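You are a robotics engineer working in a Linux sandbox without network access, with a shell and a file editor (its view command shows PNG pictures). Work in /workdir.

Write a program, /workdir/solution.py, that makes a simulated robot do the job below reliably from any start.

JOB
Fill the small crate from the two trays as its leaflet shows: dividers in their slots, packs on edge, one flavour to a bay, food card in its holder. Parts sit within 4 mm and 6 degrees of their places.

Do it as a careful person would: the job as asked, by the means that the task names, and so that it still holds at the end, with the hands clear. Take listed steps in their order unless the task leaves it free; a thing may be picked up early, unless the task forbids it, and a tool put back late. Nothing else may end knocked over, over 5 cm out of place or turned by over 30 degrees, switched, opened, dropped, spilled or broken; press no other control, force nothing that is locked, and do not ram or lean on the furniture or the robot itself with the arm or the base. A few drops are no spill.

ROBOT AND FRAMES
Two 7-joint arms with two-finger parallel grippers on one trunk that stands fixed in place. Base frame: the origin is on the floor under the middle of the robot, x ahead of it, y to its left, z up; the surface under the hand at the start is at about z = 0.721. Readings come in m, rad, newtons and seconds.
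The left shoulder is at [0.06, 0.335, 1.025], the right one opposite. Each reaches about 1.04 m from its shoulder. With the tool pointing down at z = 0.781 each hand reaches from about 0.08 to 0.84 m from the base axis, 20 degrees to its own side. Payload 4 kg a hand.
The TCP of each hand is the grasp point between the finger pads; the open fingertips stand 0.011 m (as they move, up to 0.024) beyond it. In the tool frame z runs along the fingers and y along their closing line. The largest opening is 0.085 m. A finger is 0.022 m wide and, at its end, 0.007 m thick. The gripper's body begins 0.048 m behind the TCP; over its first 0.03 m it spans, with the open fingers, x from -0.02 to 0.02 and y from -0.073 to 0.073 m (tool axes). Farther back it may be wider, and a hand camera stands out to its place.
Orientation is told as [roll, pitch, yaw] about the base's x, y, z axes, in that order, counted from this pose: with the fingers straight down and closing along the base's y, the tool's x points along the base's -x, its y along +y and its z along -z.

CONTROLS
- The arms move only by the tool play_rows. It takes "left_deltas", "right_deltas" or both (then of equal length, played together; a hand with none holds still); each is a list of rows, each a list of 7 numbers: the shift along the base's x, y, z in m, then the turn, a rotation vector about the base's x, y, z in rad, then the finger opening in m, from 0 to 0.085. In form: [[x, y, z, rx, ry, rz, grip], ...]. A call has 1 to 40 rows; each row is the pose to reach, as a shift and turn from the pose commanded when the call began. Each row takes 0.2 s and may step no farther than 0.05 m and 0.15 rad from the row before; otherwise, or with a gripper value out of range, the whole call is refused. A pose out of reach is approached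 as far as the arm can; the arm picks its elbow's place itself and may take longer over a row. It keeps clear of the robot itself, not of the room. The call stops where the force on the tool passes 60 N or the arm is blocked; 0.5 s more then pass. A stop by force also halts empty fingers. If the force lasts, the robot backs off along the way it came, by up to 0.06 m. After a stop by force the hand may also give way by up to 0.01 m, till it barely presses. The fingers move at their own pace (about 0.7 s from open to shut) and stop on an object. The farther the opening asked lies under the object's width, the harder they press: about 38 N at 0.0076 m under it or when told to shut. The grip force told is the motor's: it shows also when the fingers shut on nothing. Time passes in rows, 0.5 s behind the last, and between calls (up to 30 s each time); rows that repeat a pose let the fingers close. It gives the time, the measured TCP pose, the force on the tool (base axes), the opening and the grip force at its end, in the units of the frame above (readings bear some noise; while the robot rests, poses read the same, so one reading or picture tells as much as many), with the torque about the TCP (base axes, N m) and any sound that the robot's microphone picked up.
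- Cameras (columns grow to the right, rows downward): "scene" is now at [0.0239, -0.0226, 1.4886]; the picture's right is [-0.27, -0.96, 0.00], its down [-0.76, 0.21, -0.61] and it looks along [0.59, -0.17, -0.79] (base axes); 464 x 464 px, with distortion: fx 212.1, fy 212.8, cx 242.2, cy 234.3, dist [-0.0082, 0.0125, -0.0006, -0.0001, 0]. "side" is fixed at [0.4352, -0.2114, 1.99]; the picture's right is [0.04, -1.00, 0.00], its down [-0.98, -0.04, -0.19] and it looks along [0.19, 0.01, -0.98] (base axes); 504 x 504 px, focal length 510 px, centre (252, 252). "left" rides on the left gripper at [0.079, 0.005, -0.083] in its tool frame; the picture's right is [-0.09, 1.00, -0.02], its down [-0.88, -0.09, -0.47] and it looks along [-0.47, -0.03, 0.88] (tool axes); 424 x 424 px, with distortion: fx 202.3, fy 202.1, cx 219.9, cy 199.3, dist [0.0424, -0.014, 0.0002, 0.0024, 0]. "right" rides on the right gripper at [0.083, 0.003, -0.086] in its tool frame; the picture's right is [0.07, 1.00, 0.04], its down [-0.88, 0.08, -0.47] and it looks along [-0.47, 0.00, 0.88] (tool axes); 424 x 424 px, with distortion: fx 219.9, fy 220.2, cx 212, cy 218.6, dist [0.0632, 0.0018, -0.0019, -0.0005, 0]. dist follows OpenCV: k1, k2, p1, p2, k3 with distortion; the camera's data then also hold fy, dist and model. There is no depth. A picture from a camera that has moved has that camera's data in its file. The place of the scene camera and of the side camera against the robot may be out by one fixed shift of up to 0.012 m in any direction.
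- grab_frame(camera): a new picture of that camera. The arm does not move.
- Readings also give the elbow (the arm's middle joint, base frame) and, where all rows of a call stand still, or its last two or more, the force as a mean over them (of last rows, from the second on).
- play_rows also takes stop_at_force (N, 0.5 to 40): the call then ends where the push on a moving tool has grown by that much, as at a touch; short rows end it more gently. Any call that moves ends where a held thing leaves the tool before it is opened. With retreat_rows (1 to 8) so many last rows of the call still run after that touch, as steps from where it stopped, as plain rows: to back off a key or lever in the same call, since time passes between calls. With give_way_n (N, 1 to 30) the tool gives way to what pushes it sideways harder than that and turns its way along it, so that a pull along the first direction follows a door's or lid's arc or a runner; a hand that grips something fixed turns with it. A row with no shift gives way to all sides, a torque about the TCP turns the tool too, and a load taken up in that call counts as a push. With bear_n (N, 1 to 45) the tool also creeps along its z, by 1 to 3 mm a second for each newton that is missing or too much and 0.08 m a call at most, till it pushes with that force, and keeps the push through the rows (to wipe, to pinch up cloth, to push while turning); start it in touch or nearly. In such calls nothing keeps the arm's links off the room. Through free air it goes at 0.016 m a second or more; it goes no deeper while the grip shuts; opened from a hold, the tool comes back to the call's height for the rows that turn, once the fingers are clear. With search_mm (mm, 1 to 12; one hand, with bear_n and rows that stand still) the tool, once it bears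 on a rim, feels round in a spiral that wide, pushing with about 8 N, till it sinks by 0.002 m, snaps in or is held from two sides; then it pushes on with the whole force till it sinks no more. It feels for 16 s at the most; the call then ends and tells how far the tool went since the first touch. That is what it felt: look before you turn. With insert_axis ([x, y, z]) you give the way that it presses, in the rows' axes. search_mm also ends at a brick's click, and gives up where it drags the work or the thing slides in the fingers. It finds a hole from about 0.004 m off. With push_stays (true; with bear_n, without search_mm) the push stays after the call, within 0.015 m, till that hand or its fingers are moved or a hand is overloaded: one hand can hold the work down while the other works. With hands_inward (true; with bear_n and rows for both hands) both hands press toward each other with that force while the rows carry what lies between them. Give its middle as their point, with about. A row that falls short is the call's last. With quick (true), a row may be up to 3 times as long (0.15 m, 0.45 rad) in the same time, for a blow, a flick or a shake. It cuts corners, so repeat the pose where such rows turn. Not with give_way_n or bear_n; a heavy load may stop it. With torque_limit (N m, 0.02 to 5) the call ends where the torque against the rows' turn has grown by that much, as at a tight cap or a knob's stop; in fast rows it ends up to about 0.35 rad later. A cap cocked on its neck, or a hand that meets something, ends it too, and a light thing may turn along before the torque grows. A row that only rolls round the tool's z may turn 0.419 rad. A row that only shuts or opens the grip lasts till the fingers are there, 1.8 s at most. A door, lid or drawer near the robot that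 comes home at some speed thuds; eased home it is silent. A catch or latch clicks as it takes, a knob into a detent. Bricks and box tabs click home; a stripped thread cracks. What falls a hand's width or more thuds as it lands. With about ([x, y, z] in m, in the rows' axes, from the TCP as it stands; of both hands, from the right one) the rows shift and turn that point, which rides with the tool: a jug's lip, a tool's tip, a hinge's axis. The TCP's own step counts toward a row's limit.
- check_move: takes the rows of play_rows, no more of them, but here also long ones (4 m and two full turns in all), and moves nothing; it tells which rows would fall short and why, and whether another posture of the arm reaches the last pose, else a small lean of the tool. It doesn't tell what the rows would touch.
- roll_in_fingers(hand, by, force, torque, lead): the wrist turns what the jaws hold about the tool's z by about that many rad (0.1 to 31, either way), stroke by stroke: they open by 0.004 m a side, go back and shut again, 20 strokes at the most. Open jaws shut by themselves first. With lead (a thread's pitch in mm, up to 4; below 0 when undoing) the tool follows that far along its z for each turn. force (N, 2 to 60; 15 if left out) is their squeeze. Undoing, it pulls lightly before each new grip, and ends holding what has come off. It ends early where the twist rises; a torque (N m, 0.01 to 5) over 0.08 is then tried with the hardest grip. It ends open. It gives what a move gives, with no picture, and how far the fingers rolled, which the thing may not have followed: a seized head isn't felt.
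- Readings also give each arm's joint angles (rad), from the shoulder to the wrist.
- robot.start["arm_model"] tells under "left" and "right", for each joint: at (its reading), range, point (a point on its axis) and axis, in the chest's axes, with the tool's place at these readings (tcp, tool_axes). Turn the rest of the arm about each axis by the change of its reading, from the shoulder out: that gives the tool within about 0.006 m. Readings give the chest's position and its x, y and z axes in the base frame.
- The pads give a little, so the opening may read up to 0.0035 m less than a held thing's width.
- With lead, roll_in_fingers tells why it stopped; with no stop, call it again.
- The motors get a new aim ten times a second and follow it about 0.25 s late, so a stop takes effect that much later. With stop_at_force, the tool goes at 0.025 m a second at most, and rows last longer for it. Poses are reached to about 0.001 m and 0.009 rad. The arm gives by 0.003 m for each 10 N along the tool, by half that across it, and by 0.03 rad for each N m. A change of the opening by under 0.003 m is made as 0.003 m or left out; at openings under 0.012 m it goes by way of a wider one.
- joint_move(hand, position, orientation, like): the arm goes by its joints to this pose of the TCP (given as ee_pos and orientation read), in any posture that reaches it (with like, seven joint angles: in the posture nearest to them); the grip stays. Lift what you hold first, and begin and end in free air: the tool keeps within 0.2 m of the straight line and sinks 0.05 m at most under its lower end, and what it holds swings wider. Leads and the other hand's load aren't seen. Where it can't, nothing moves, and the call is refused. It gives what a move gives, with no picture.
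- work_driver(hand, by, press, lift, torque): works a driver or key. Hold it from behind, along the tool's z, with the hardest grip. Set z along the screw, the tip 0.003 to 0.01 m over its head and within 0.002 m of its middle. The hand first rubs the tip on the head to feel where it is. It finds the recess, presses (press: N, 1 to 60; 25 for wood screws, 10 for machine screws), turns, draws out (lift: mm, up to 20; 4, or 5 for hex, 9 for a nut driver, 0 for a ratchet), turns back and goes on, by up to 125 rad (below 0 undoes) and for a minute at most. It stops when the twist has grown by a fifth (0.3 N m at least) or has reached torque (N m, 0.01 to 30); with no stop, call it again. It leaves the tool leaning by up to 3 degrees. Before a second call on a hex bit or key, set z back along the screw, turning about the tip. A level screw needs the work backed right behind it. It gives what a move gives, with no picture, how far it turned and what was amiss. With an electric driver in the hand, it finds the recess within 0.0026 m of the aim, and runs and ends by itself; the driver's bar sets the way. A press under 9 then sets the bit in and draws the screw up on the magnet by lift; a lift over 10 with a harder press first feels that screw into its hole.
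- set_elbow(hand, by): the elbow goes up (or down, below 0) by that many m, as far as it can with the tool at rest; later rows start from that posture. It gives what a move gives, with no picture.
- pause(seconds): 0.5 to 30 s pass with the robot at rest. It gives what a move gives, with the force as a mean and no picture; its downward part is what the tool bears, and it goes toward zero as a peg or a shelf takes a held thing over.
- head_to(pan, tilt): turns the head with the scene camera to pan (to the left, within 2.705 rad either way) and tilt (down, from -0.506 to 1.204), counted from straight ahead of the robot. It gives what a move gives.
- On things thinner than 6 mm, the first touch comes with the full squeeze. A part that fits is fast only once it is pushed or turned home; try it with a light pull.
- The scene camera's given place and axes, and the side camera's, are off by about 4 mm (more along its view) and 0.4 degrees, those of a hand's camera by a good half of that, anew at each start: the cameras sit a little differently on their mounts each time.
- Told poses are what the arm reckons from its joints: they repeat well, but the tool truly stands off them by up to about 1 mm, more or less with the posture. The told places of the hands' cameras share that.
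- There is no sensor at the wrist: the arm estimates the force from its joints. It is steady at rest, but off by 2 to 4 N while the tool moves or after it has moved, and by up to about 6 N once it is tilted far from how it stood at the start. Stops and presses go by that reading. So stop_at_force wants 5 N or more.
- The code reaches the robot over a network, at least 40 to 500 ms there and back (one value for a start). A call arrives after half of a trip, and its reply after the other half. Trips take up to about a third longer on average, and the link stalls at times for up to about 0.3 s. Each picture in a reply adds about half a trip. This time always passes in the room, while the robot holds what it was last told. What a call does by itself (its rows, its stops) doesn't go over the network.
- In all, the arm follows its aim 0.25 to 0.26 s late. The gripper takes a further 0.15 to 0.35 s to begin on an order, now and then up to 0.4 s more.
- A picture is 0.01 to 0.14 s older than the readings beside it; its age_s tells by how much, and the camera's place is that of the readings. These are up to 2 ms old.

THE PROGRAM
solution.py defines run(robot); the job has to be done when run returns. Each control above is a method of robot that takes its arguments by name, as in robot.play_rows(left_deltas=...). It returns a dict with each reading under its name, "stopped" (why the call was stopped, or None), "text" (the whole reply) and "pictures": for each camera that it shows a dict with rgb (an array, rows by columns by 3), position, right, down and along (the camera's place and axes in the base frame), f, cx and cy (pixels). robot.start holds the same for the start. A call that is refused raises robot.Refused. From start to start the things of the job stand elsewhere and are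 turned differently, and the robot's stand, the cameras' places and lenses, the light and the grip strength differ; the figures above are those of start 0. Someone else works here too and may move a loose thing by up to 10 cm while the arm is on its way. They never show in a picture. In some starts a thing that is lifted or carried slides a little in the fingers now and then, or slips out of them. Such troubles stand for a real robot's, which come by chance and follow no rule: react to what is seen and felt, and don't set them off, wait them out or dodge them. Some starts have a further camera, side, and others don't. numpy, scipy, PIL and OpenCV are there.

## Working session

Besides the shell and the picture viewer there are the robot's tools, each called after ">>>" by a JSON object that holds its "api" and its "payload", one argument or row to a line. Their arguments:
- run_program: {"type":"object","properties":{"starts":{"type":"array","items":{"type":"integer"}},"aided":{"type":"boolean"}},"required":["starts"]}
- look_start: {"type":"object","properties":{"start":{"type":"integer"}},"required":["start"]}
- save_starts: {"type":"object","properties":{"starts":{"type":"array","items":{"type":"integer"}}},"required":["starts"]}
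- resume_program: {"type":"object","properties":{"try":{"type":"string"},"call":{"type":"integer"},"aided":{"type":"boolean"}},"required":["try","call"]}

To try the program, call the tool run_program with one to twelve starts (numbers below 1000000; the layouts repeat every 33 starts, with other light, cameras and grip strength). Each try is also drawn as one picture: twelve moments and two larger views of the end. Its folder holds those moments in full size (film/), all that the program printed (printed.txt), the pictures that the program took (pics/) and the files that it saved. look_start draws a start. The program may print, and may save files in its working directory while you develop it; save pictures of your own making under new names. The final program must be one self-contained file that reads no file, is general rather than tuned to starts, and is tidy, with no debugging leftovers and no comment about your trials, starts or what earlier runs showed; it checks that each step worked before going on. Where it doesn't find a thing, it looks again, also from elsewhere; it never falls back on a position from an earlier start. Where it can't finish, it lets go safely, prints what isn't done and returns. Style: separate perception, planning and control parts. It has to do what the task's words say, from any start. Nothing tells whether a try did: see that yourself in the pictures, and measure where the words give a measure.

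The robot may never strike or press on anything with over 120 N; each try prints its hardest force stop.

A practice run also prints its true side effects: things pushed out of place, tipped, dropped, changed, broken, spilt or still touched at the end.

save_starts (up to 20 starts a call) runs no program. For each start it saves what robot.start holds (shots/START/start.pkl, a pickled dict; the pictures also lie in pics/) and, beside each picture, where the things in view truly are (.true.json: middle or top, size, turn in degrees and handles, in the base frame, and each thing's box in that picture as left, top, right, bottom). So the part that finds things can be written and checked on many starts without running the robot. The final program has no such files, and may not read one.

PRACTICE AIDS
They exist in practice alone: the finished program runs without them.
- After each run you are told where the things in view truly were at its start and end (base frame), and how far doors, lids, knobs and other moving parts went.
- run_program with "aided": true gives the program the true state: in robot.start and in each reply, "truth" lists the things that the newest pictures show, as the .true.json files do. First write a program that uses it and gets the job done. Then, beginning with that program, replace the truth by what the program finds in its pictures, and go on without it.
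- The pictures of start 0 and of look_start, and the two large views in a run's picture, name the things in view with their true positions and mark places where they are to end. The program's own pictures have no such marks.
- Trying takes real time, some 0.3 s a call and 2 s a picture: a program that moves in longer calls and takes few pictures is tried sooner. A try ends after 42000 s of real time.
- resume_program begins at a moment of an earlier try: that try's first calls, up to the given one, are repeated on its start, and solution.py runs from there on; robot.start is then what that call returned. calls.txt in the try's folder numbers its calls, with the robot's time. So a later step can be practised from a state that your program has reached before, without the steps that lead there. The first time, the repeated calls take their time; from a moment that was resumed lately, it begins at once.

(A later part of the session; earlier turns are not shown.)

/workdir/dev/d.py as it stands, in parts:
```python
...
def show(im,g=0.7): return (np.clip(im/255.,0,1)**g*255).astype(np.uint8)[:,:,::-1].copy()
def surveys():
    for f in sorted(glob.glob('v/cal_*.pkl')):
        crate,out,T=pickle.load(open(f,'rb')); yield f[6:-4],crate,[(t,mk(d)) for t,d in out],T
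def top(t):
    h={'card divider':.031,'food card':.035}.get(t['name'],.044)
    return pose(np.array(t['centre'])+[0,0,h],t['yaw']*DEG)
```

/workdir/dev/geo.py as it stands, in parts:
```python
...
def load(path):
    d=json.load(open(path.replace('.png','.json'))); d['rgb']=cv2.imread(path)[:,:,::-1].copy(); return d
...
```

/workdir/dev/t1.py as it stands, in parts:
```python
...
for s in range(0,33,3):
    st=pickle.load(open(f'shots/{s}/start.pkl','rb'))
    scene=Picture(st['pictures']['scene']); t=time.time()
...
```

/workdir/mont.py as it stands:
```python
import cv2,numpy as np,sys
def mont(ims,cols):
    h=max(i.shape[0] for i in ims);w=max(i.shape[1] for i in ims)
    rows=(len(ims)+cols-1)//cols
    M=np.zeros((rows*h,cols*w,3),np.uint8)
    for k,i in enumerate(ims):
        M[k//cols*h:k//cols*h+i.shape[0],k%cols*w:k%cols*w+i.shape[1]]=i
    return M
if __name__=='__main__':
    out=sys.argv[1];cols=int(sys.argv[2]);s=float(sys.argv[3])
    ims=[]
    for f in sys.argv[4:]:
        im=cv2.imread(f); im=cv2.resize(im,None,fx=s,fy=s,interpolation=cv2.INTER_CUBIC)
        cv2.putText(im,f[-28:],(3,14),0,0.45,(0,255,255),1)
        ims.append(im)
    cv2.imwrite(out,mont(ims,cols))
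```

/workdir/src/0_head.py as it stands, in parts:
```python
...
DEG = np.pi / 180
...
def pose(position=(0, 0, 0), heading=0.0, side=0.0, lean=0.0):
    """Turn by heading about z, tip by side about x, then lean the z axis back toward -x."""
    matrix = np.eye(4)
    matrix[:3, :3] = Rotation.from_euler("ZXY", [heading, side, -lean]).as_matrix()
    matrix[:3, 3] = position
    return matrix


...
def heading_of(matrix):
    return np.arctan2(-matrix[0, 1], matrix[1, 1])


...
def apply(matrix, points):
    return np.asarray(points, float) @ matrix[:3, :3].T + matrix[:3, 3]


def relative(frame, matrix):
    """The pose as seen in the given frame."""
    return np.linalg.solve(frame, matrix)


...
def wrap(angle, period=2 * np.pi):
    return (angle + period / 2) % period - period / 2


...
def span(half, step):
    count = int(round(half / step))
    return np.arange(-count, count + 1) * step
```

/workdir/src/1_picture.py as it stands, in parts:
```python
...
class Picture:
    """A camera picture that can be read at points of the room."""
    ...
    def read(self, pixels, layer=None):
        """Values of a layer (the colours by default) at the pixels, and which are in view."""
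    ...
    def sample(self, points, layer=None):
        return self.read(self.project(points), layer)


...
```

```bash
cd /workdir && cat src/2_parts.py src/4_reach.py src/6_control.py dev/job_survey.py dev/d.py
```

```text
# ======================================================================================
# Perception: packs, dividers and the card
# ======================================================================================

DIAMONDS_X, DIAMOND_PITCH, DIAMOND_HALF = 0.0547, 0.0094, 0.0032
ZIGZAG_X = 0.0817

# Wrapper colours against the white of the table, as log ratios: red/green, blue/green.
WRAPPER_HUES = {"strawberry": (0.85, -0.15), "pandan": (-1.3, -0.08), "vanilla": (0.05, -0.25),
                "chocolate": (0.35, -0.18), "orange": (-0.02, 0.04)}


def white_of(pictures):
    """The colour cast of a camera, from the bright, pale pixels of its pictures."""
    pixels = np.concatenate([p.rgb[::4, ::4][p.clear[::4, ::4] > 0] for p in pictures])
    pale = pixels[(pixels.min(1) > 0.68 * pixels.max(1)) & (pixels.max(1) < 250)]
    white = np.median(pale[pale[:, 1] >= np.median(pale[:, 1])], 0)
    return white / white[1]


def hue_of(colours, white):
    level = np.log(np.asarray(colours) / white + 10)
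    return level[..., [0, 2]] - level[..., [1]]


def ripple(values, step):
    """What changes along the first axis within a diamond's pitch; this drops long glints."""
    return values - uniform_filter1d(values, int(DIAMOND_PITCH / step) | 1, 0, mode="nearest")


def pack_print(xs, ys):
    """The diamonds and the dark zigzag that are printed on a pack's top edge."""
    x, y = np.meshgrid(abs(xs), abs(ys), indexing="ij")
    nearest = np.round((x - DIAMONDS_X) / DIAMOND_PITCH).clip(-1, 1) * DIAMOND_PITCH + DIAMONDS_X
    diamonds = np.clip((DIAMOND_HALF - abs(x - nearest) - y) / 0.002 + 0.5, 0, 1)
    teeth = ZIGZAG_X - 0.0047 + abs(wrap(y, 0.0065))
    zigzag = np.clip(np.minimum(x - teeth, ZIGZAG_X - x) / 0.0015 + 0.5, 0, 1)
    return diamonds, -zigzag


def print_patches(step):
    """For each end's diamonds and zigzag: its middle, its points' x and y, and its pattern."""
    patches = []
    for end, (kind, middle, half_x, half_y) in product((1, -1), ((0, DIAMONDS_X, 0.018, 0.004),
                                                                 (1, 0.077, 0.007, 0.007))):
        xs, ys = end * middle + span(half_x, step), span(half_y, step)
        patches.append((kind, xs, ys, pack_print(xs, ys)[kind].astype(np.float32)))
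    return patches


def find_packs(pictures, frame, reach, turn, threshold=0.5):
    """Poses of the packs' top edges near the frame's level plane, best first."""
    step = 0.001
    half = np.array(reach) + (0.086, 0.008)
    xs, ys = span(half[0], step), span(half[1], step)
    found = []
    for angle in span(turn, 2 * DEG):
        turned = frame @ pose(heading=angle)
        sums, counts = np.zeros((2, 4, len(xs), len(ys)), np.float32)
        for picture in pictures:
            grey, seen = picture.sample(apply(turned, grid(xs, ys)), picture.grey)
            detail = ripple(grey, step) + 0.004 * np.cos(np.arange(len(ys), dtype=np.float32))
            for index, (_, px, py, pattern) in enumerate(print_patches(step)):
                pad = [(n // 2, n // 2) for n in pattern.shape]
                match = cv2.matchTemplate(detail, ripple(pattern, step), cv2.TM_CCOEFF_NORMED)
                whole = cv2.erode(seen.astype(np.uint8), np.ones(pattern.shape, np.uint8))
                offset = -int(round(px.mean() / step))
                sums[index] += np.roll(np.pad(match, pad) * whole, offset, 0)
                counts[index] += np.roll(whole, offset, 0)
        means = sums / np.maximum(counts, 1)
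        ends = np.maximum((counts[0] > 0) * 1.0 + (counts[2] > 0), 1.4)
        score = (0.7 * abs(means[0] + means[2]) + 0.3 * (means[1] + means[3])) / ends
        score[abs(xs) > reach[0]] = score[:, abs(ys) > reach[1]] = 0
        peaks = (score > threshold) & (score >= cv2.dilate(score, np.ones((9, 9), np.uint8)))
        found += [(score[i, j], turned @ pose((xs[i], ys[j], 0))) for i, j in np.argwhere(peaks)]
    return keep_best(found, (0.16, 0.017))


def keep_best(found, apart):
    """Of overlapping (score, pose) pairs the best ones."""
    kept = []
    for score, top in sorted(found, key=lambda pair: -pair[0]):
        if all((abs(relative(other, top)[:2, 3]) > apart).any() for _, other in kept):
            kept.append((score, top))
    return kept


def print_match(picture, top):
    """Correlation of each patch of the print at this pose, and the normalised patch pairs."""
    pairs = []
    for kind, xs, ys, pattern in print_patches(0.0007):
        grey, seen = picture.sample(apply(top, grid(xs, ys)), picture.grey)
        seen_part, model = ripple(grey, 0.0007), ripple(pattern, 0.0007)
        pairs.append((seen_part / (np.linalg.norm(seen_part) + 1e-3),
                      model / np.linalg.norm(model), seen.all()))
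    return pairs


def wrapper_hue(pictures, top, white):
    """The ground colour of a pack's top edge, and whether its diamonds are darker than that."""
    xs = np.r_[0.036:0.076:0.002]
    points = apply(top, grid(np.r_[-xs, xs], (-0.0045, 0.0045)))
    colours = np.concatenate([c[seen] for c, seen in (p.sample(points) for p in pictures)])
    plain = colours[colours.min(1) <= np.percentile(colours.min(1), 60)]
    contrast = sum((seen * model).sum() for picture in pictures
                   for seen, model, whole in print_match(picture, top)[::2] if whole)
    return np.median(hue_of(plain, white), 0), contrast < 0


def card_tint(colours, white, shape):
    """How far the colours are those of a divider's board, or of the yellow card: 0 to 1."""
    red, blue = np.moveaxis(hue_of(colours, white), -1, 0)
    pale, full = (0.25, 0.42) if shape is CARD else (0.04, 0.12)
    return np.clip((-blue - pale) / (full - pale), 0, 1) * (red > -0.1) * (red < 0.35)


def strip_evidence(picture, frame, xs, ys, shape):
    """For each point: whether a lit, thin edge runs through it, its tint, and if it is in view."""
    inside, outside = shape.thickness / 2 - 0.0010, shape.thickness / 2 + 0.0014
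    points = apply(frame, grid(xs, ys))
    samples = [picture.sample(points + frame[:3, 1] * offset)
               for offset in (-inside, inside, -outside, outside)]
    colours = uniform_filter1d(np.stack([colour for colour, _ in samples]), 3, 1)
    seen = np.all([visible for _, visible in samples], 0)
    levels = np.log(colours + 10)
    steps = levels[:2] - levels[2:]
    uneven = np.sqrt(((levels[0] - levels[1]) ** 2).mean(-1))
    edges = np.sqrt((steps ** 2).mean(-1)).min(0) - 0.4 * uneven
    lit = steps[..., :2].mean(-1).max(0) > 0.03
    tint = card_tint(colours[:2].mean(0), picture.white, shape)
    return np.tanh(edges.clip(0) / 0.12) * lit * seen, tint, seen


def find_strips(pictures, frame, reach, turn, shape, threshold=0.5):
    """Poses of the top edges of dividers or cards near the frame's level plane, best first."""
    step = 0.002
    xs, ys = span(reach[0] + shape.length / 2 + 0.012, step), span(reach[1], 0.0005)
    body = int(shape.length / step) | 1
    end = np.r_[np.full(3, -1 / 3), np.full(3, 1 / 3), np.zeros(body)]
    found = []
    for angle in span(turn, 0.6 * DEG):
        turned = frame @ pose(heading=angle)
        edges, tints, seen = map(np.array, zip(*(strip_evidence(picture, turned, xs, ys, shape)
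                                                 for picture in pictures)))
        tint = np.where(seen, tints, 1).min(0)
        evidence = tint * (np.sqrt(edges).sum(0) / seen.sum(0).clip(min(2, len(pictures)))) ** 2
        ends = [cv2.filter2D(tint, -1, kernel[:, None]) for kernel in (end, end[::-1].copy())]
        score = uniform_filter1d(evidence, body, 0, mode="constant") * (1 + 0.4 * np.maximum(*ends))
        score[abs(xs) > reach[0]] = 0
        peaks = (score > threshold) & (score >= cv2.dilate(score, np.ones((21, 9), np.uint8)))
        found += [(score[i, j], turned @ pose((xs[i], ys[j], 0))) for i, j in np.argwhere(peaks)]
    return keep_best(found, (0.9 * shape.length, 0.011))


# ======================================================================================
# Planning: reach and views
# ======================================================================================

def wrist_of(hand):
    return hand[:3, 3] + hand[:3, 2] * HAND_LENGTH


def reachable(arm, hand, crate=None, margin=0.006):
    """Whether the arm, elbow up, holds this hand pose within its joints' ranges."""
    wrist = wrist_of(hand)
    line = wrist - SHOULDERS[arm]
    length = np.linalg.norm(line)
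    if not 0.30 < length < UPPER_ARM + FOREARM - margin:
        return False
    if crate is not None and not inside_workspace(apply(np.linalg.inv(crate), wrist)):
        return False
    line = line / length
    up = np.array([0, 0, 1.0]) - line * line[2]
    along = (UPPER_ARM ** 2 - FOREARM ** 2 + length ** 2) / (2 * length)
    rise = np.sqrt(max(UPPER_ARM ** 2 - along ** 2, 0))
    forearm = (line * (length - along) - up / np.linalg.norm(up) * rise) / FOREARM
    x, y, z = forearm @ hand[:3, :3]
    bend, roll = np.arccos(np.clip(-z, -1, 1)), np.arctan2(y, x)
    return 20 * DEG < bend < 110 * DEG and abs(roll) < 140 * DEG


def inside_workspace(point):
    """The room over the rack, the trays and the crate, for a wrist (crate's frame)."""
    return point[0] < 0.14 and -0.50 < point[1] < 0.62


def view_pose(arm, target, heading, standoff, side=0.0, lean=0.0, crate=None):
    """A hand pose whose camera sees the target, tipped no more than the arm's reach asks."""
    away = (target - SHOULDERS[arm]) * (1, 1, 0)
    axis = np.cross(away / np.linalg.norm(away), (0, 0, 1))
    for tip in np.arange(0, 56, 2) * DEG:
        hand = pose(target, heading, side, lean)
        hand[:3, :3] = Rotation.from_rotvec(axis * tip).as_matrix() @ hand[:3, :3]
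        hand = hand @ pose((-0.04, 0, standoff))
        hand[2, 3] = max(hand[2, 3], target[2] + 0.06)
        if reachable(arm, hand, crate, margin=0.015):
            return hand
    return None


def parking_pose(arm):
    return pose((0.37, SHOULDERS[arm][1] * 1.35, 1.00))


# ======================================================================================
# Control
# ======================================================================================

class Trouble(Exception):
    """A step did not work; the message says what was seen or felt."""


class Arm:
    """One arm with its gripper and camera, moved by hand poses."""

    TOOL = pose((0, 0, TIP_BEYOND_TCP)) @ np.diag([1.0, -1, -1, 1])

    def __init__(self, robot, name):
        self.robot, self.name = robot, name
        self.reply = robot.start
        self.opening = min(self.width, WIDE_OPEN)
        self.mount = np.zeros(6)
        self.aim = self.hand
        model = robot.start["arm_model"][name]
        sense = np.sign(np.dot(model["axis"][6], model["tool_axes"][2]))
        by_joint = -sense * self.reply[f"{name}_joint angles"][6]
        self.heading = by_joint + wrap(heading_of(self.aim) - by_joint)

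    @property
    def width(self):
        return self.reply[f"{self.name}_gripper_width"]

    @property
    def squeeze(self):
        return self.reply[f"{self.name}_grasp_force"]

    @property
    def hand(self):
        """The measured hand pose."""
        tool = pose(self.reply[f"{self.name}_ee_pos"])
        turn = Rotation.from_euler("xyz", self.reply[f"{self.name}_orientation"])
        tool[:3, :3] = turn.as_matrix() @ np.diag([-1.0, 1, -1])
        return tool @ np.linalg.inv(self.TOOL)

    def look(self):
        data = self.robot.grab_frame(camera=self.name)["pictures"][self.name]
        return Picture(data, self.hand, self.width, self.mount)

    def _path(self, start, heading, target, step):
        """Poses on the way: the wrist goes straight, so it stays within reach."""
        first = np.r_[heading, angles_of(start)[1:]]
        last = angles_of(target)
        sweep = np.linalg.norm(last - first)
        length = distance(start, target) + 0.05 * sweep
        count = int(np.ceil(max(length / step, sweep / (3 * step), 1)))
        shares = np.arange(1, count + 1) / count
        if step > 0.012:
            speeds = np.r_[0.4, np.ones(count), 0.4]
            shares = np.cumsum(speeds) / speeds.sum()
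        path = []
        for share in shares:
            wrist = wrist_of(start) + (wrist_of(target) - wrist_of(start)) * share
            hand = pose(wrist, *(first + (last - first) * share)) @ pose((0, 0, -HAND_LENGTH))
            hand[2, 3] = start[2, 3] + (target[2, 3] - start[2, 3]) * share
            path.append(hand)
        return path

    def _play(self, path, **options):
        """Play the poses; False where the hand was stopped or fell short."""
        for first in range(0, len(path), 40):
            chunk = path[first:first + 40]
            start = self.aim @ self.TOOL
            rows = [[*map(float, (hand @ self.TOOL)[:3, 3] - start[:3, 3]),
                     *map(float, turn_between(self.aim, hand)), float(self.opening)]
                    for hand in chunk]
            self.reply = self.robot.play_rows(**{f"{self.name}_deltas": rows}, **options)
            stopped = self.reply["stopped"] or "out of reach" in self.reply["text"]
            self.aim = self.hand if stopped else chunk[-1]
            for hand in chunk:
                self.heading += wrap(heading_of(hand) - self.heading)
            self.heading += wrap(heading_of(self.aim) - self.heading)
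            if stopped:
                return False
        return True

    def move(self, *targets, opening=None, step=0.036, **options):
        """Go through the hand poses; False where the hand did not get to the last one."""
        if opening is not None:
            self.opening = opening
        path, start, heading = [], self.aim, self.heading
        for target in targets:
            path += self._path(start, heading, target, step)
            start, heading = target, heading_of(target)
        return self._play(path + path[-1:], **options)


import pickle, time
def run(robot):
    arms={h:Arm(robot,h) for h in('left','right')}
    log=[]
    for a in arms.values(): print(a.name,a.heading,a.move(parking_pose(a.name),opening=WIDE_OPEN),a.reply[a.name+'_joint angles'])
    t=time.process_time()
    scene=Picture(robot.grab_frame(camera='scene')['pictures']['scene']); log.append(('scene',scene))
    crate,sc=search_crate([scene],pose((0.68,0,TABLE_GUESS)),(0.25,0.42),30*DEG,0.016)
    crate,sc=search_crate([scene],crate,(0.03,0.03),6*DEG,0.004)
    print('coarse',crate[:3,3],heading_of(crate)/DEG,sc,time.process_time()-t)
    for a in arms.values():
        s=1 if a.name=='left' else -1
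        views=[('rack',-0.23,0.06*s,0,0.11,0,0),('rack',-0.15,0.09*s,0,0.11,0,0),
               ('crate',0,0.03*s,0,0.16,0,0),('crate',0,0.10*s,0,0.10,0,25),('crate',0,0.1*s,55*s,0.08,0,0),('crate',0,0.05*s,100*s,0.15,0,20),
               ('crate',0,0.10*s,-45*s,0.09,0,0),('crate',0,0.08*s,-90*s,0.14,0,20),('crate',0,0.12*s,-90*s,0.10,0,-10),
               ('tray',-0.10,0.36*s,-90*s,0.17,0,0),('tray',0.02,0.37*s,-90*s,0.15,0,0)]
        for tag,x,y,h,d,side,lean in views:
            v=view_pose(a.name,apply(crate,(x,y,0.1)),heading_of(crate)+h*DEG,d,side*DEG,lean*DEG,crate)
            if v is None: print(a.name,tag,h,'no view'); continue
            ok=a.move(v)
            if not ok: print(a.name,tag,h,a.reply['stopped'],[l for l in a.reply['text'].split('\n') if 'reach' in l])
            log.append((a.name+' '+tag,a.look()))
        a.move(parking_pose(a.name))
    out=[]
    for tag,p in log:
        d=dict(p.__dict__); d['rgb']=d['rgb'].astype(np.uint8); d['clear']=d['clear'].astype(np.uint8); out.append((tag,d))
    pickle.dump((crate,out,robot.start.get('truth')),open('log.pkl','wb'))
import sys,pickle,time,glob,os; sys.path.insert(0,'.')
exec(''.join(open(f).read() for f in sorted(glob.glob('src/*.py'))))
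from mont import mont
np.set_printoptions(precision=2,suppress=True,linewidth=170)
def mk(d):
    p=Picture.__new__(Picture); p.__dict__.update(d); p.rgb=p.rgb.astype(np.float32); p.clear=p.clear.astype(np.float32); return p
def un(p):
    d={k:v for k,v in p.__dict__.items() if k!='grey'}; d['rgb']=d['rgb'].astype(np.uint8); d['clear']=d['clear'].astype(np.uint8); return d
def show(im,g=0.7): return (np.clip(im/255.,0,1)**g*255).astype(np.uint8)[:,:,::-1].copy()
def surveys():
    for f in sorted(glob.glob('v/cal_*.pkl')):
        crate,out,T=pickle.load(open(f,'rb')); yield f[6:-4],crate,[(t,mk(d)) for t,d in out],T
def top(t):
    h={'card divider':.031,'food card':.035}.get(t['name'],.044)
    return pose(np.array(t['centre'])+[0,0,h],t['yaw']*DEG)
```

```bash
cd /workdir && cat dev/t5.py dev/t2.py dev/t6.py lm.py mont.py up.py tr.py; cat dev/x5.py dev/xlib.py; ls runs v | head -100
```

```text
exec(open('dev/d.py').read())
def err(T,top_,word):
    c=[top(t) for t in T if word in t['name']]; t=min(c,key=lambda c:distance(c,top_))
    if distance(t,top_)>0.02: return '-'
    r=relative(t,top_); return '(%.0f %.0f %.0f)'%(r[0,3]*1e3,r[1,3]*1e3,wrap(heading_of(r),np.pi)/DEG)
for name,crate,L,T in surveys():
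    for h in('left','right'):
        w=white_of([p for t,p in L if t.startswith(h)])
        for t,p in L:
            if t.startswith(h): p.white=w
    t0=time.time()
    if 'p' in sys.argv[1]:
      for h,s in(('left',1),('right',-1)):
        P=[p for t,p in L if t==h+' tray']
        F=find_packs(P,crate@pose((-.06,.36*s,.092),np.pi/2),(.11,.22),16*DEG,0.3)
        F.sort(key=lambda f:relative(crate,f[1])[0,3])
        print(name,h[0],' '.join('%.2f%s'%(sc,err(T,tp,'pack')) for sc,tp in F),'%.1fs'%(time.time()-t0))
        if 'c' in sys.argv[1]: print('      ',' '.join('%.2f,%.2f%s'%(*hh,'D' if d else '') for hh,d in(wrapper_hue(P,tp,P[0].white) for sc,tp in F if sc>.42)))
    if 's' in sys.argv[1]:
      P=[p for t,p in L if 'rack' in t]
      for sh,word in((DIVIDER,'divider'),(CARD,'food')):
        F=find_strips(P,crate@pose((-.195,0,sh.rest_top),np.pi/2),(.16,.07),9*DEG,sh,0.15)
        print(name,word,' '.join('%.2f%s'%(sc,err(T,tp,word)) for sc,tp in F[:6]),'%.1fs'%(time.time()-t0))
exec(open('dev/d.py').read())
for f in sorted(glob.glob('runs/009*/log.pkl')):
    crate,out,T=pickle.load(open(f,'rb')); L=[(t,mk(d)) for t,d in out]; t0=time.time()
    G=[[p for t,p in L if t==h+' crate'] for h in('left','right')]
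    c1,sc=search_crate(G[0]+G[1],crate,(0.028,0.028),3*DEG,0.004,span(0.016,0.004)); t1=time.time()
    c2,m=RIM.fit(G,c1,True,True); t2=time.time()
    cr=[t for t in T if 'small' in t['name']][0]; tc=pose(np.array(cr['centre'])-[0,0,.05],(cr['yaw']+90)*DEG)
    e=lambda a,b:np.r_[relative(a,b)[:3,3]*1000,heading_of(relative(a,b))/DEG]
    print(f[5:17],'search',e(c2,c1),round(sc,2),'truth',e(tc,c2),'t %.1f %.1f'%(t1-t0,t2-t1),'sup',min(sum(RIM.support(p,c2)) for p in G[0]+G[1]))
    for k in(0,1):
        c3,m3=RIM.fit([G[k]],c1,True,True)
        print('    mount',np.r_[m[k][:3]*1000,m[k][3:]/DEG],'alone',e(c2,c3),end=' ')
        for t,p in L:
            if t.startswith(('left','right')[k]): p.set_mount(m[k])
        E=np.array([e(c2,RIM.fit([[p]],c2,windows=(3,2))[0]) for p in G[k]]); print('single max',abs(E).max(0))
    pickle.dump((c2,[(t,un(p)) for t,p in L],T),open('v/cal_'+f[14:16]+'.pkl','wb'))
ims=[]
for t,p in L[1:12]:
    im=show(p.rgb); im[p.clear<.5]//=2; im[p.clear<.5,1]+=40; ims.append(im)
cv2.imwrite('v/a.png',mont(ims,4))
exec(open('dev/d.py').read())
ims=[]
for name,crate,L,T in surveys():
    for h in('left','right'):
        w=white_of([p for t,p in L if t.startswith(h)])
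        for t,p in L:
            if t.startswith(h): p.white=w
    P=[p for t,p in L if 'rack' in t]
    F=crate@pose((-.195,0,.068),np.pi/2)
    d=find_strips(P,F,(.16,.07),9*DEG,DIVIDER,0.3)[0][1]; c=find_strips(P,raised(F,.008),(.16,.07),9*DEG,CARD,0.3)[0][1]
    hu=lambda p,t:np.median(hue_of(p.sample(apply(t,grid(span(.04,.002),[0.])))[0][:,0],p.white),0)
    print(name,[hu(p,d) for p in P[::3]],[hu(p,c) for p in P])
    if name=='37':
        xs,ys=span(.24,.002),span(.07,.0005)
        for p in P:
            e,seen=strip_evidence(p,F,xs,ys,DIVIDER); v,_=p.sample(apply(F,grid(xs,ys)))
            ims+=[cv2.resize(show(v).transpose(1,0,2),(720,210)),cv2.resize(np.repeat((e.T*255).astype(np.uint8)[...,None],3,2),(720,210))]
cv2.imwrite('v/a.png',mont(ims,2))
import sys,pickle,cv2,numpy as np
from mont import mont
run,out,cols,s=sys.argv[1],sys.argv[2],int(sys.argv[3]),float(sys.argv[4])
L=pickle.load(open(f'runs/{run}/log.pkl','rb'))
ims=[]
for t in sys.argv[5:]:
    d=min(L,key=lambda d:abs(d['read']['time']-float(t)))
    im=d['pictures'][d['cam']]['rgb'][:,:,::-1]; im=((im/255.)**0.7*255).astype(np.uint8)
    im=cv2.resize(im,None,fx=s,fy=s,interpolation=cv2.INTER_CUBIC); cv2.putText(im,t,(3,14),0,0.5,(0,255,255),1); ims.append(im)
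cv2.imwrite(out,mont(ims,cols))
import cv2,numpy as np,sys
def mont(ims,cols):
    h=max(i.shape[0] for i in ims);w=max(i.shape[1] for i in ims)
    rows=(len(ims)+cols-1)//cols
    M=np.zeros((rows*h,cols*w,3),np.uint8)
    for k,i in enumerate(ims):
        M[k//cols*h:k//cols*h+i.shape[0],k%cols*w:k%cols*w+i.shape[1]]=i
    return M
if __name__=='__main__':
    out=sys.argv[1];cols=int(sys.argv[2]);s=float(sys.argv[3])
    ims=[]
    for f in sys.argv[4:]:
        im=cv2.imread(f); im=cv2.resize(im,None,fx=s,fy=s,interpolation=cv2.INTER_CUBIC)
        cv2.putText(im,f[-28:],(3,14),0,0.45,(0,255,255),1)
        ims.append(im)
    cv2.imwrite(out,mont(ims,cols))
import sys,cv2
a=sys.argv
im=cv2.imread(a[1])
if len(a)>4:
    l,t,r,b=map(int,a[4:8]); im=im[t:b,l:r]
s=float(a[3])
cv2.imwrite(a[2],cv2.resize(im,None,fx=s,fy=s,interpolation=cv2.INTER_CUBIC))
import json,pickle,numpy as np
def truth(s):
    th={}
    for c in ['scene','side','left','right']:
        try:
            for t in json.load(open(f'shots/{s}/pics/000_{c}.true.json'))['things']:
                th[(t['name'],tuple(t['centre']))]=t
        except FileNotFoundError: pass
    return list(th.values())
def frame(u):
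    u=np.array(u,float); z=np.array([0,0,-1.]); return np.c_[u,np.cross(z,u),z]
def run(robot):
    x=X(robot)
    C=Rz(-11*D); o=np.array([0.759,-0.24,0.721])+C@[0.0035,0,0]
    W=lambda *p:o+C@np.array(p)
    A=Rz(-17*D); slot=lambda k:np.array([0.638,0.179,o[2]+0.092])+A@[0.04*k,0,0]
    def show(near,tag=''):
        for t in x.last['truth']:
            if np.linalg.norm(np.array(t['centre'])[:2]-near[:2])<0.06:
                print('   ',tag,t['name'],(C.T@(np.array(t['centre'])-o)*1000).round(1),(A.T@(np.array(t['centre'])-slot(0))*1000).round(1),t['yaw'],t['tilt'])
    x.go('left',[0.4,0.5,1.1]); x.go('right',[0.35,-0.5,1.1])
    unwind(x,'left',C); unwind(x,'right',C)
    def tool(top,P,lean,depth):
        R=P@Ry(lean*D); tip=top+P[:,2]*(depth-0.011*abs(np.sin(lean*D)))
        return tip-R[:,2]*0.024,R
    up=lambda d:np.array([0,0,d])
    def pick(h,top,u,lean,depth,opn,shut):
        p,R=tool(top,frame(u),lean,depth)
        x.go(h,p+up(.12),R,opn); x.go(h,p+up(.04),R,opn); x.pic(h)
        x.go(h,p,R,opn,step=0.01,stop_at_force=10); x.go(h,p,R,shut,hold=4); x.pic(h)
        x.go(h,p+up(.12),R,shut,step=0.015); x.pic(h); show(top,'lifted')
    def place(h,top,u,lean,depth,opn,tilt=0):
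        P=Rot.from_rotvec(A[:,1]*-tilt*D).as_matrix()@frame(u)
        p,R=tool(top,P,lean,depth)
        x.go(h,p+up(.105),R,step=0.03); x.pic(h); show(top,'over')
        x.go(h,p,R,step=0.006,stop_at_force=8); x.pic(h); show(top,'down')
        x.go(h,None,None,opn,hold=4)
        x.go(h,p+up(.09),R,step=0.015); x.pic(h); show(top,'left')
    def tiltpick(h,k,u,lean,a0,tau,shut,depth=0.014):
        rot=lambda a:Rot.from_rotvec(A[:,1]*-a*D).as_matrix()
        top=slot(k); P0=rot(a0)@frame(u)
        p,R=tool(top+A[:,0]*(-0.003*a0/25),P0,lean,depth)
        opn=0.032+0.002*a0/25
        x.go(h,p-P0[:,2]*.10,R,opn); x.go(h,p-P0[:,2]*.04,R,opn); x.pic(h)
        x.go(h,p,R,opn,step=0.008,stop_at_force=10); x.pic(h); show(top,'straddle')
        b=top-up(.088)-A[:,0]*.0105
        P1=rot(tau)@frame(u); p,R=tool(b+rot(tau)@(top-b),P1,lean,depth)
        x.go(h,p,R,0.027,step=0.004,stop_at_force=10); x.pic(h); show(top,'tilted')
        x.go(h,p,R,shut,hold=4); x.pic(h); show(top,'shut')
        x.go(h,p-P1[:,2]*.11,R,step=0.012); x.pic(h); show(top,'lifted')
    ex,ey=C[:,0],C[:,1]
    pick('left',np.array([0.626,-0.105,o[2]+.068]),-ey,30,0.020,0.016,0)
    x.go('left',W(-0.12,0.1,0.23),frame(Rz(-45*D)@ex)@Ry(30*D))
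    place('left',W(0,.117,.066),ex,30,0.020,0.014)
    x.go('left',W(-0.12,0.3,0.23),frame(Rz(-45*D)@ex)@Ry(30*D))
    pick('right',np.array([0.545,-0.179,o[2]+.076]),ey,0,0.012,0.016,0)
    place('right',W(-0.1175,0,.117),ey,0,0.012,0.014)
    x.go('right',W(-0.15,-0.3,0.3),frame(ex))
    pick('left',slot(1),-A[:,1],30,0.018,0.032,0.017)
    x.go('left',W(-0.1,0.25,0.23),frame(Rz(-45*D)@ex)@Ry(30*D))
    place('left',W(0.003,.132,.092+.020),ex,30,0.018,0.026)
    x.go('left',W(-0.1,0.3,0.23),frame(Rz(-45*D)@ex)@Ry(30*D))
    tiltpick('left',4,-A[:,1],30,8,6,0.018,0.018)
    x.go('left',W(-0.1,0.25,0.23),frame(Rz(-45*D)@ex)@Ry(30*D))
    place('left',W(-0.003,.180,.092+.028),ex,30,0.018,0.026)
    x.go('left',W(-0.1,0.3,0.23),frame(Rz(-45*D)@ex)@Ry(15*D))
    tiltpick('left',5,-A[:,1],0,13,11,0.016)
    place('left',slot(1)+up(.002),-A[:,1],0,0.014,0.03)
    tiltpick('left',6,-A[:,1],0,20,16,0.018)
    place('left',slot(4)+up(.002)-A[:,0]*.007,-A[:,1],0,0.014,0.03,tilt=5)
    tiltpick('left',7,-A[:,1],0,27,22,0.018)
    x.go('left',W(-0.1,0.3,0.23),frame(Rz(-45*D)@ex)@Ry(30*D))
    x.pic('left'); x.pic('side'); show(x.pose('left')[0],'held')
    x.go('left',W(-0.16,0.25,0.23),frame(-ey))
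    pick('right',np.array([0.530,-0.542,o[2]+.092]),ey,0,0.013,0.032,0.014)
    place('right',np.array([0.530,-0.542,o[2]+.094]),ey,0,0.013,0.032)
    pick('right',np.array([0.569,-0.550,o[2]+.092]),ey,0,0.013,0.032,0.012)
    place('right',np.array([0.569,-0.550,o[2]+.094]),ey,0,0.013,0.032)
    T=Rz(-11.5*D); q=np.array([0.726,-0.583,o[2]])+T@[0.045,0,0]
    x.go('right',q+up(.16),frame(T[:,1]),0.0); x.go('right',q+up(.054),step=0.01,stop_at_force=8); x.pic('right')
    x.go('right',q+up(.054)+T@[0.03,0,0],step=0.003,stop_at_force=15); x.pic('right'); show(q-T@[0.045,0,0],'pushed')
    x.go('right',q+up(.16)); x.pic('side')
import numpy as np, cv2, pickle, time
from scipy.spatial.transform import Rotation as Rot
R0=np.diag([-1.,1.,-1.])
def Rz(a): return Rot.from_rotvec([0,0,a]).as_matrix()
def Ry(a): return Rot.from_rotvec([0,a,0]).as_matrix()
def Rx(a): return Rot.from_rotvec([a,0,0]).as_matrix()
def rpy2R(o): return Rot.from_euler('xyz',o).as_matrix()@R0
def R2rpy(R): return Rot.from_matrix(R@R0).as_euler('xyz')
D=np.pi/180
class X:
    def __init__(s,robot):
        s.r=robot; s.last=robot.start; s.n=0; s.log=[]
        s.cmd={h:(np.array(robot.start[h+'_ee_pos']),rpy2R(robot.start[h+'_orientation'])) for h in('left','right')}
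        s.grip={h:min(0.085,robot.start[h+'_gripper_width']) for h in('left','right')}
    def pose(s,h): return np.array(s.last[h+'_ee_pos']),rpy2R(s.last[h+'_orientation'])
    def rows(s,h,p,R,g,step=0.045,rstep=0.14):
        p0,Ra=s.cmd[h]
        rv=Rot.from_matrix(R@Ra.T).as_rotvec(); d=np.array(p)-p0
        n=int(max(1,np.ceil(np.linalg.norm(d)/step),np.ceil(np.linalg.norm(rv)/rstep)))
        return [[float(v) for v in(*(d*k/n),*(rv*k/n),g)] for k in range(1,n+1)]
    def go(s,h,p=None,R=None,g=None,step=0.045,rstep=0.14,hold=1,**kw):
        p=s.cmd[h][0] if p is None else np.array(p,float); R=s.cmd[h][1] if R is None else R
        g=s.grip[h] if g is None else g
        rows=s.rows(h,p,R,g,step,rstep); rows+=[rows[-1]]*hold
        t=time.time()
        r=s.r.play_rows(**{h+'_deltas':rows},**kw); s.last=r; s.grip[h]=g
        pm,Rm=s.pose(h)
        e=(pm-p)*1000; er=Rot.from_matrix(Rm@R.T).as_rotvec()/D
        print(h,'t=%.1f'%r['time'],'to',p.round(4),'err',e.round(1),er.round(2),'F',r[h+'_contact_force'],'w',r[h+'_gripper_width'],r[h+'_grasp_force'],'stop',r['stopped'],list(r.get('pictures',{})),'q',r[h+'_joint angles'],'%.1fs'%(time.time()-t))
        if r['stopped'] or np.linalg.norm(e)>4: print(r['text']); s.cmd[h]=(pm,Rm)
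        else: s.cmd[h]=(p,R)
        return r
    def pic(s,c,name=None):
        r=s.r.grab_frame(camera=c); s.n+=1
        d=dict(r); d['name']=name or str(s.n); d['cam']=c; d['read']={k:v for k,v in s.last.items() if k not in('pictures','truth')}
        s.log.append(d); pickle.dump(s.log,open('log.pkl','wb'))
        return r
def crate_frame(truth):
    cr=[t for t in truth if 'crate' in t['name']][0]
    a=(cr['yaw']+90)*D; o=np.array(cr['centre']); o[2]-=0.05
    return o,Rz(a)

F=lambda yaw,lean=0,side=0:Rx(side*D)@Ry(-lean*D)@Rz(yaw*D)@R0
def unwind(x,h,C):
    q7=x.last[h+'_joint angles'][6]; sg=(-1 if h=='right' else 1)*np.sign(q7)
    x.go(h,None,C@F(90*sg),hold=0); x.go(h,None,C@F(180),hold=0)
runs:
003_start21
004_start7
005_start3
006_start15
006_start31
007_start15
008_start0
009_start33
009_start37
009_start47
009_start50
009_start59
009_start61
009_start65

v:
a.png
b.png
c.png
cal_33.pkl
cal_37.pkl
cal_47.pkl
cal_50.pkl
cal_59.pkl
cal_61.pkl
cal_65.pkl
f4.pkl
f5.pkl
f_006_start15_left.pkl
f_006_start15_right.pkl
f_006_start31_left.pkl
f_006_start31_right.pkl
```

View /workdir/start0/pics/000_side.png

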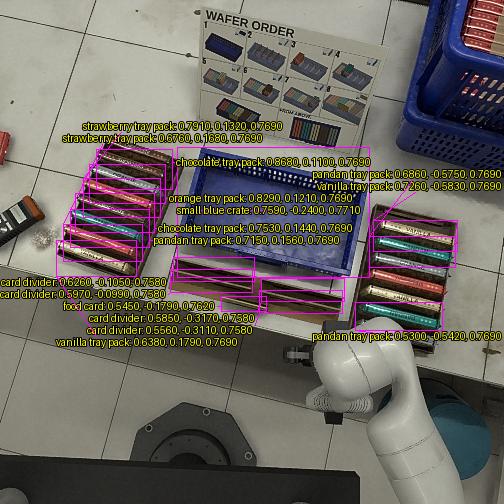

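```bash
cd /workdir && cat > dev/t7.py <<'E'
exec(open('dev/d.py').read())
for name,crate,L,T in surveys():
    if name==sys.argv[1]:
        print([t for t,p in L])
        idx=[int(a) for a in sys.argv[2:]]
        cv2.imwrite('v/a.png',mont([show(L[i][1].rgb) for i in idx],4))
E
rm -f v/a.png; python dev/t7.py 33 1 2 3 8 10 11 12 13
```

```text
['scene', 'left rack', 'left rack', 'left crate', 'left crate', 'left crate', 'left crate', 'left crate', 'left crate', 'left tray', 'left tray', 'right rack', 'right rack', 'right crate', 'right crate', 'right crate', 'right crate', 'right crate', 'right crate', 'right crate', 'right tray', 'right tray']
```

View /workdir/v/a.png

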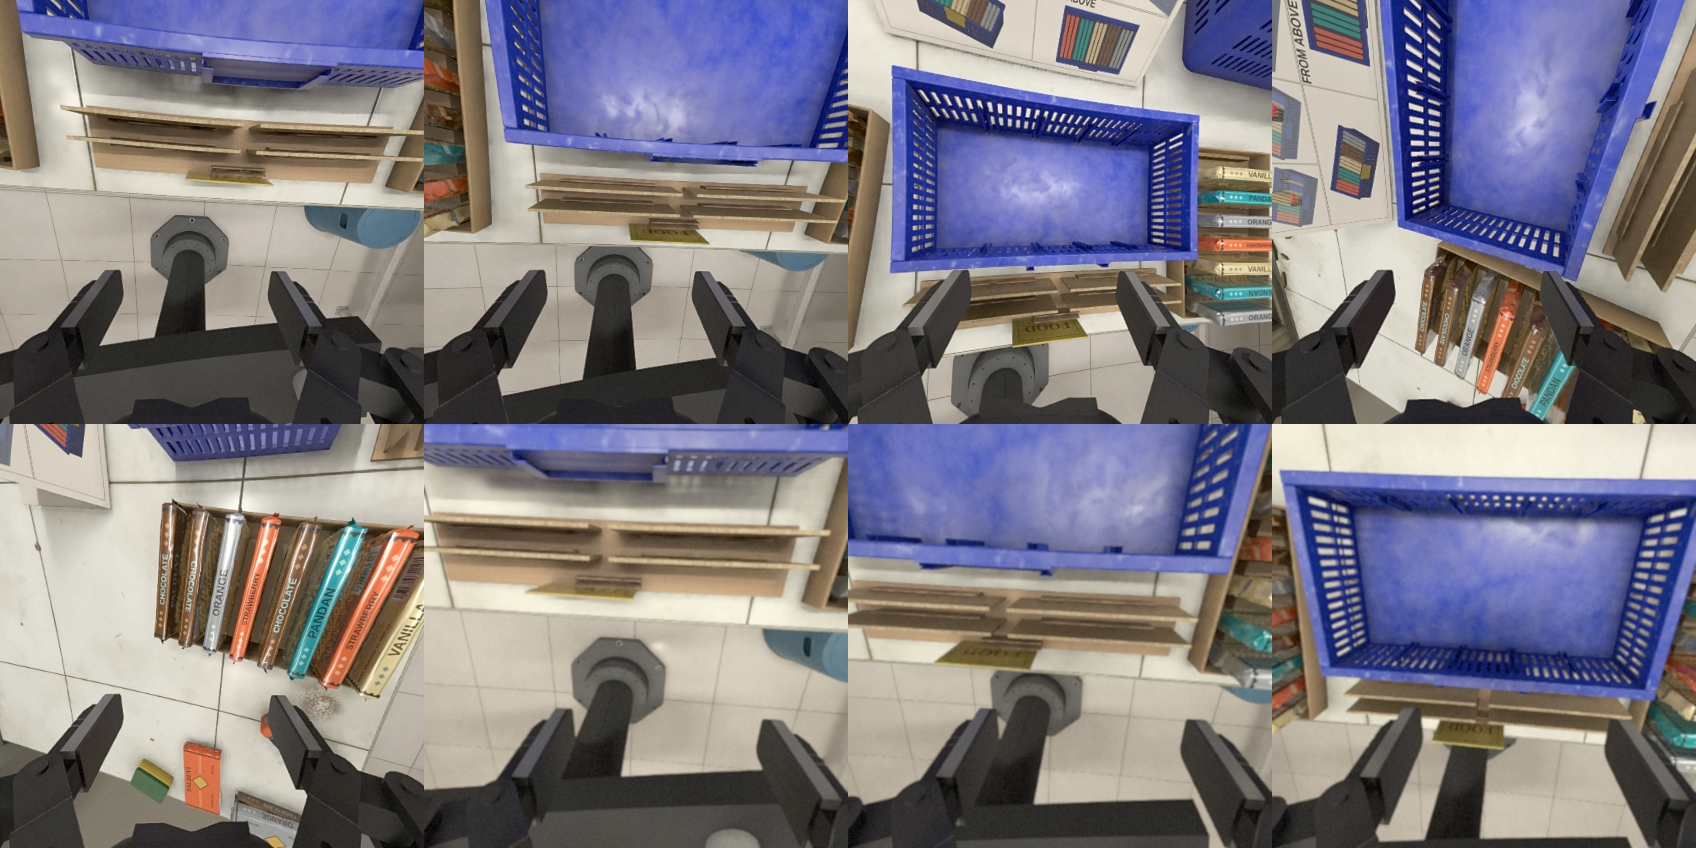

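```bash
cd /workdir && cat >> dev/d.py <<'E'

import json
def truth(s):
    th={}
    for c in ['scene','side','left','right']:
        try:
            for t in json.load(open(f'shots/{s}/pics/000_{c}.true.json'))['things']:
                th[(t['name'],tuple(t['centre']))]=t
        except FileNotFoundError: pass
    return list(th.values())
def true_crate(T):
    cr=[t for t in T if 'small' in t['name']][0]
    return pose(np.array(cr['centre'])-[0,0,.05],wrap(cr['yaw']+90,180)*DEG)@pose((.004,0,0))
E
cat > dev/t8.py <<'E'
exec(open('dev/d.py').read())
for s in range(33):
    T=truth(s); c=true_crate(T)
    f=lambda t:'%d,%d,%d'%(*(relative(c,top(t))[:2,3]*1000),heading_of(relative(c,top(t)))/DEG)
    P=sorted([t for t in T if 'pack' in t['name']],key=lambda t:relative(c,top(t))[0,3])
    L=[t for t in P if relative(c,top(t))[1,3]>0]; R=[t for t in P if relative(c,top(t))[1,3]<0]
    print(s,'%.2f,%.2f,%d'%(*c[:2,3],heading_of(c)/DEG),'|',' '.join(f(t) for t in T if 'divider' in t['name']),'|',*[f(t) for t in T if 'food' in t['name']],'|',f(L[0]),''.join(t['name'][0] for t in L),f(R[0]),''.join(t['name'][0] for t in R))
E
python dev/t8.py
```

```text
0 0.76,-0.24,-10 | -160,107,-90 -160,-108,90 -189,107,-90 -189,-108,90 | -225,19,89 | -202,388,-96 vspcsoc -171,-340,90 ppv
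1 0.69,0.15,13 | -180,124,-88 -173,-91,92 -209,123,-88 -202,-92,92 | -234,14,92 | -214,388,-97 vspcsocp -66,-345,88 pv
2 0.69,0.12,7 | -159,108,-90 -161,-107,90 -189,109,-90 -190,-107,90 | -218,1,90 | -201,345,-90 vspcsovp -127,-356,-84 pc
3 0.62,-0.14,-12 | -162,109,-90 -162,-106,90 -190,109,-90 -191,-106,90 | -220,2,-90 | -205,369,-83 vspcsop -179,-349,-99 vcp
4 0.61,0.10,13 | -160,107,-90 -158,-108,90 -189,107,-90 -188,-109,90 | -218,-1,90 | -204,365,-93 vspcso -120,-347,-84 pcvp
5 0.70,0.03,6 | -166,121,-88 -160,-94,92 -195,120,-88 -189,-95,92 | -228,15,92 | -216,363,-88 vspcsopp -126,-339,92 vc
6 0.75,0.11,8 | -181,107,-88 -174,-108,92 -210,106,-88 -204,-109,92 | -236,-1,92 | -231,342,-88 vspcsopv -226,-336,90 cp
7 0.66,0.06,4 | -162,107,-89 -158,-109,91 -191,106,-89 -187,-109,91 | -217,-2,91 | -202,345,-90 vspcsocv -211,-336,90 pp
8 0.72,-0.12,-1 | -178,118,-90 -179,-97,90 -207,118,-90 -208,-97,90 | -228,12,90 | -213,370,-83 vspcsopv -218,-354,93 cp
9 0.68,-0.01,4 | -159,108,-90 -160,-107,90 -188,108,-90 -189,-107,90 | -218,0,-90 | -201,345,-90 vspcsoc -166,-343,-89 ppv
10 0.73,-0.09,-1 | -180,117,-88 -174,-97,90 -209,116,-88 -203,-99,90 | -235,7,92 | -225,346,-88 vspcsovp -211,-359,96 cp
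11 0.71,0.02,-4 | -179,120,-88 -188,-96,87 -208,119,-88 -219,-105,88 | -235,10,92 | -230,373,-82 vspcsov -219,-327,89 cpp
12 0.60,0.10,13 | -160,107,-90 -160,-108,90 -190,106,-90 -189,-109,90 | -204,-12,90 | -207,347,-86 vspcsop -197,-348,-86 vpc
13 0.75,-0.08,-3 | -160,108,-90 -161,-106,90 -189,109,-90 -190,-106,90 | -208,5,88 | -203,398,-97 vspcso -213,-338,91 cvpp
14 0.74,0.00,9 | -167,119,-94 -182,-95,86 -196,121,-94 -210,-93,86 | -232,15,86 | -199,441,-96 vspcso -184,-328,-91 vppc
15 0.65,0.01,3 | -160,108,-90 -171,-102,89 -189,107,-90 -189,-107,90 | -219,0,90 | -203,344,-90 vspcsoc -199,-335,87 pvp
16 0.69,-0.09,-7 | -154,133,-89 -151,-82,91 -183,133,-89 -180,-82,91 | -210,25,91 | -195,410,-96 vspcsovp -201,-326,81 cp
17 0.64,0.22,13 | -161,106,-90 -160,-109,90 -190,106,-90 -201,-103,89 | -218,-2,90 | -206,343,-90 vspcso -205,-372,100 cppv
18 0.66,-0.04,2 | -180,103,-89 -175,-113,91 -209,102,-89 -204,-113,91 | -235,-5,91 | -237,342,-84 vspcso -141,-341,-91 cpvp
19 0.77,-0.21,-9 | -160,107,-90 -161,-107,90 -189,108,-90 -189,-107,90 | -210,9,92 | -204,355,-90 vspcsovp -174,-348,92 cp
20 0.67,-0.18,-12 | -160,108,-90 -161,-107,90 -188,108,-90 -189,-106,90 | -218,1,90 | -201,346,-90 vspcsov -162,-339,83 pcp
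21 0.76,-0.21,-9 | -161,107,-90 -160,-108,90 -189,107,-90 -188,-108,90 | -227,5,90 | -202,429,-98 vspcsop -193,-331,-91 vpc
22 0.65,-0.11,0 | -160,109,-89 -161,-107,89 -189,110,-89 -190,-106,89 | -218,2,89 | -201,348,-89 vspcsovp -172,-338,-94 cp
23 0.74,-0.22,-7 | -175,136,-92 -184,-79,88 -205,136,-92 -213,-79,88 | -238,29,88 | -207,390,-97 vspcsopv -236,-307,81 pc
24 0.70,-0.07,-3 | -160,108,-90 -161,-107,90 -189,108,-90 -190,-106,90 | -219,0,90 | -199,363,-83 vspcsopv -159,-339,85 pc
25 0.65,-0.01,8 | -161,107,-90 -160,-108,90 -190,108,-90 -189,-108,90 | -219,0,90 | -204,345,-90 vspcsoc -203,-330,87 vpp
26 0.73,0.16,9 | -170,114,90 -171,-101,90 -199,114,90 -218,-95,90 | -235,3,90 | -209,366,-91 vspcsopv -137,-343,-84 pc
27 0.68,-0.10,-7 | -163,120,-90 -164,-95,90 -193,120,-90 -193,-95,90 | -222,12,90 | -205,384,-91 vspcsoc -194,-321,84 vpp
28 0.73,-0.02,5 | -161,114,-90 -161,-101,90 -190,114,-90 -190,-101,90 | -219,6,90 | -197,354,-80 vspcsopv -75,-361,91 pc
29 0.70,0.15,9 | -162,107,-90 -159,-108,90 -190,106,-90 -189,-109,90 | -218,-1,90 | -206,343,-90 vspcsop -200,-336,90 pcv
30 0.67,-0.19,-8 | -162,104,-90 -161,-112,90 -191,103,-90 -190,-112,90 | -219,-4,90 | -208,355,-92 vspcso -173,-353,-94 ppvc
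31 0.61,0.07,4 | -170,112,-89 -168,-102,91 -199,112,-89 -197,-102,91 | -227,4,91 | -215,350,-85 vspcsovp -75,-351,79 cp
32 0.65,-0.22,-8 | -180,121,-90 -182,-94,90 -209,121,-90 -210,-94,90 | -230,15,91 | -224,373,-93 vspcsov -59,-342,-90 cpp
```

```bash
cd /workdir && cat > dev/t9.py <<'E'
exec(open('dev/d.py').read())
ims=[]
for s in (2,3,4,9,12,15):
    st=pickle.load(open(f'shots/{s}/start.pkl','rb'))
    c=[top(t) for t in truth(s) if 'food' in t['name']][0]
    F=c@pose(heading=0 if c[1,0]>0 else np.pi)
    for cam in('scene','left','right'):
        p=Picture(st['pictures'][cam])
        xs,zs=span(.07,.0005)[::-1],span(.05,.0005)[::-1]-.035
        pts=np.stack(np.broadcast_arrays(xs[None],0.,zs[:,None]),-1)
        v,seen=p.sample(apply(F,pts)); im=show(v); cv2.putText(im,'%d %s %.2f'%(s,cam,relative(F,p.camera)[1,3]),(3,14),0,.5,(0,255,255)); ims.append(im)
cv2.imwrite('v/a.png',mont(ims,6))
E
rm -f v/a.png; python dev/t9.py
```

```text
(no output)
```

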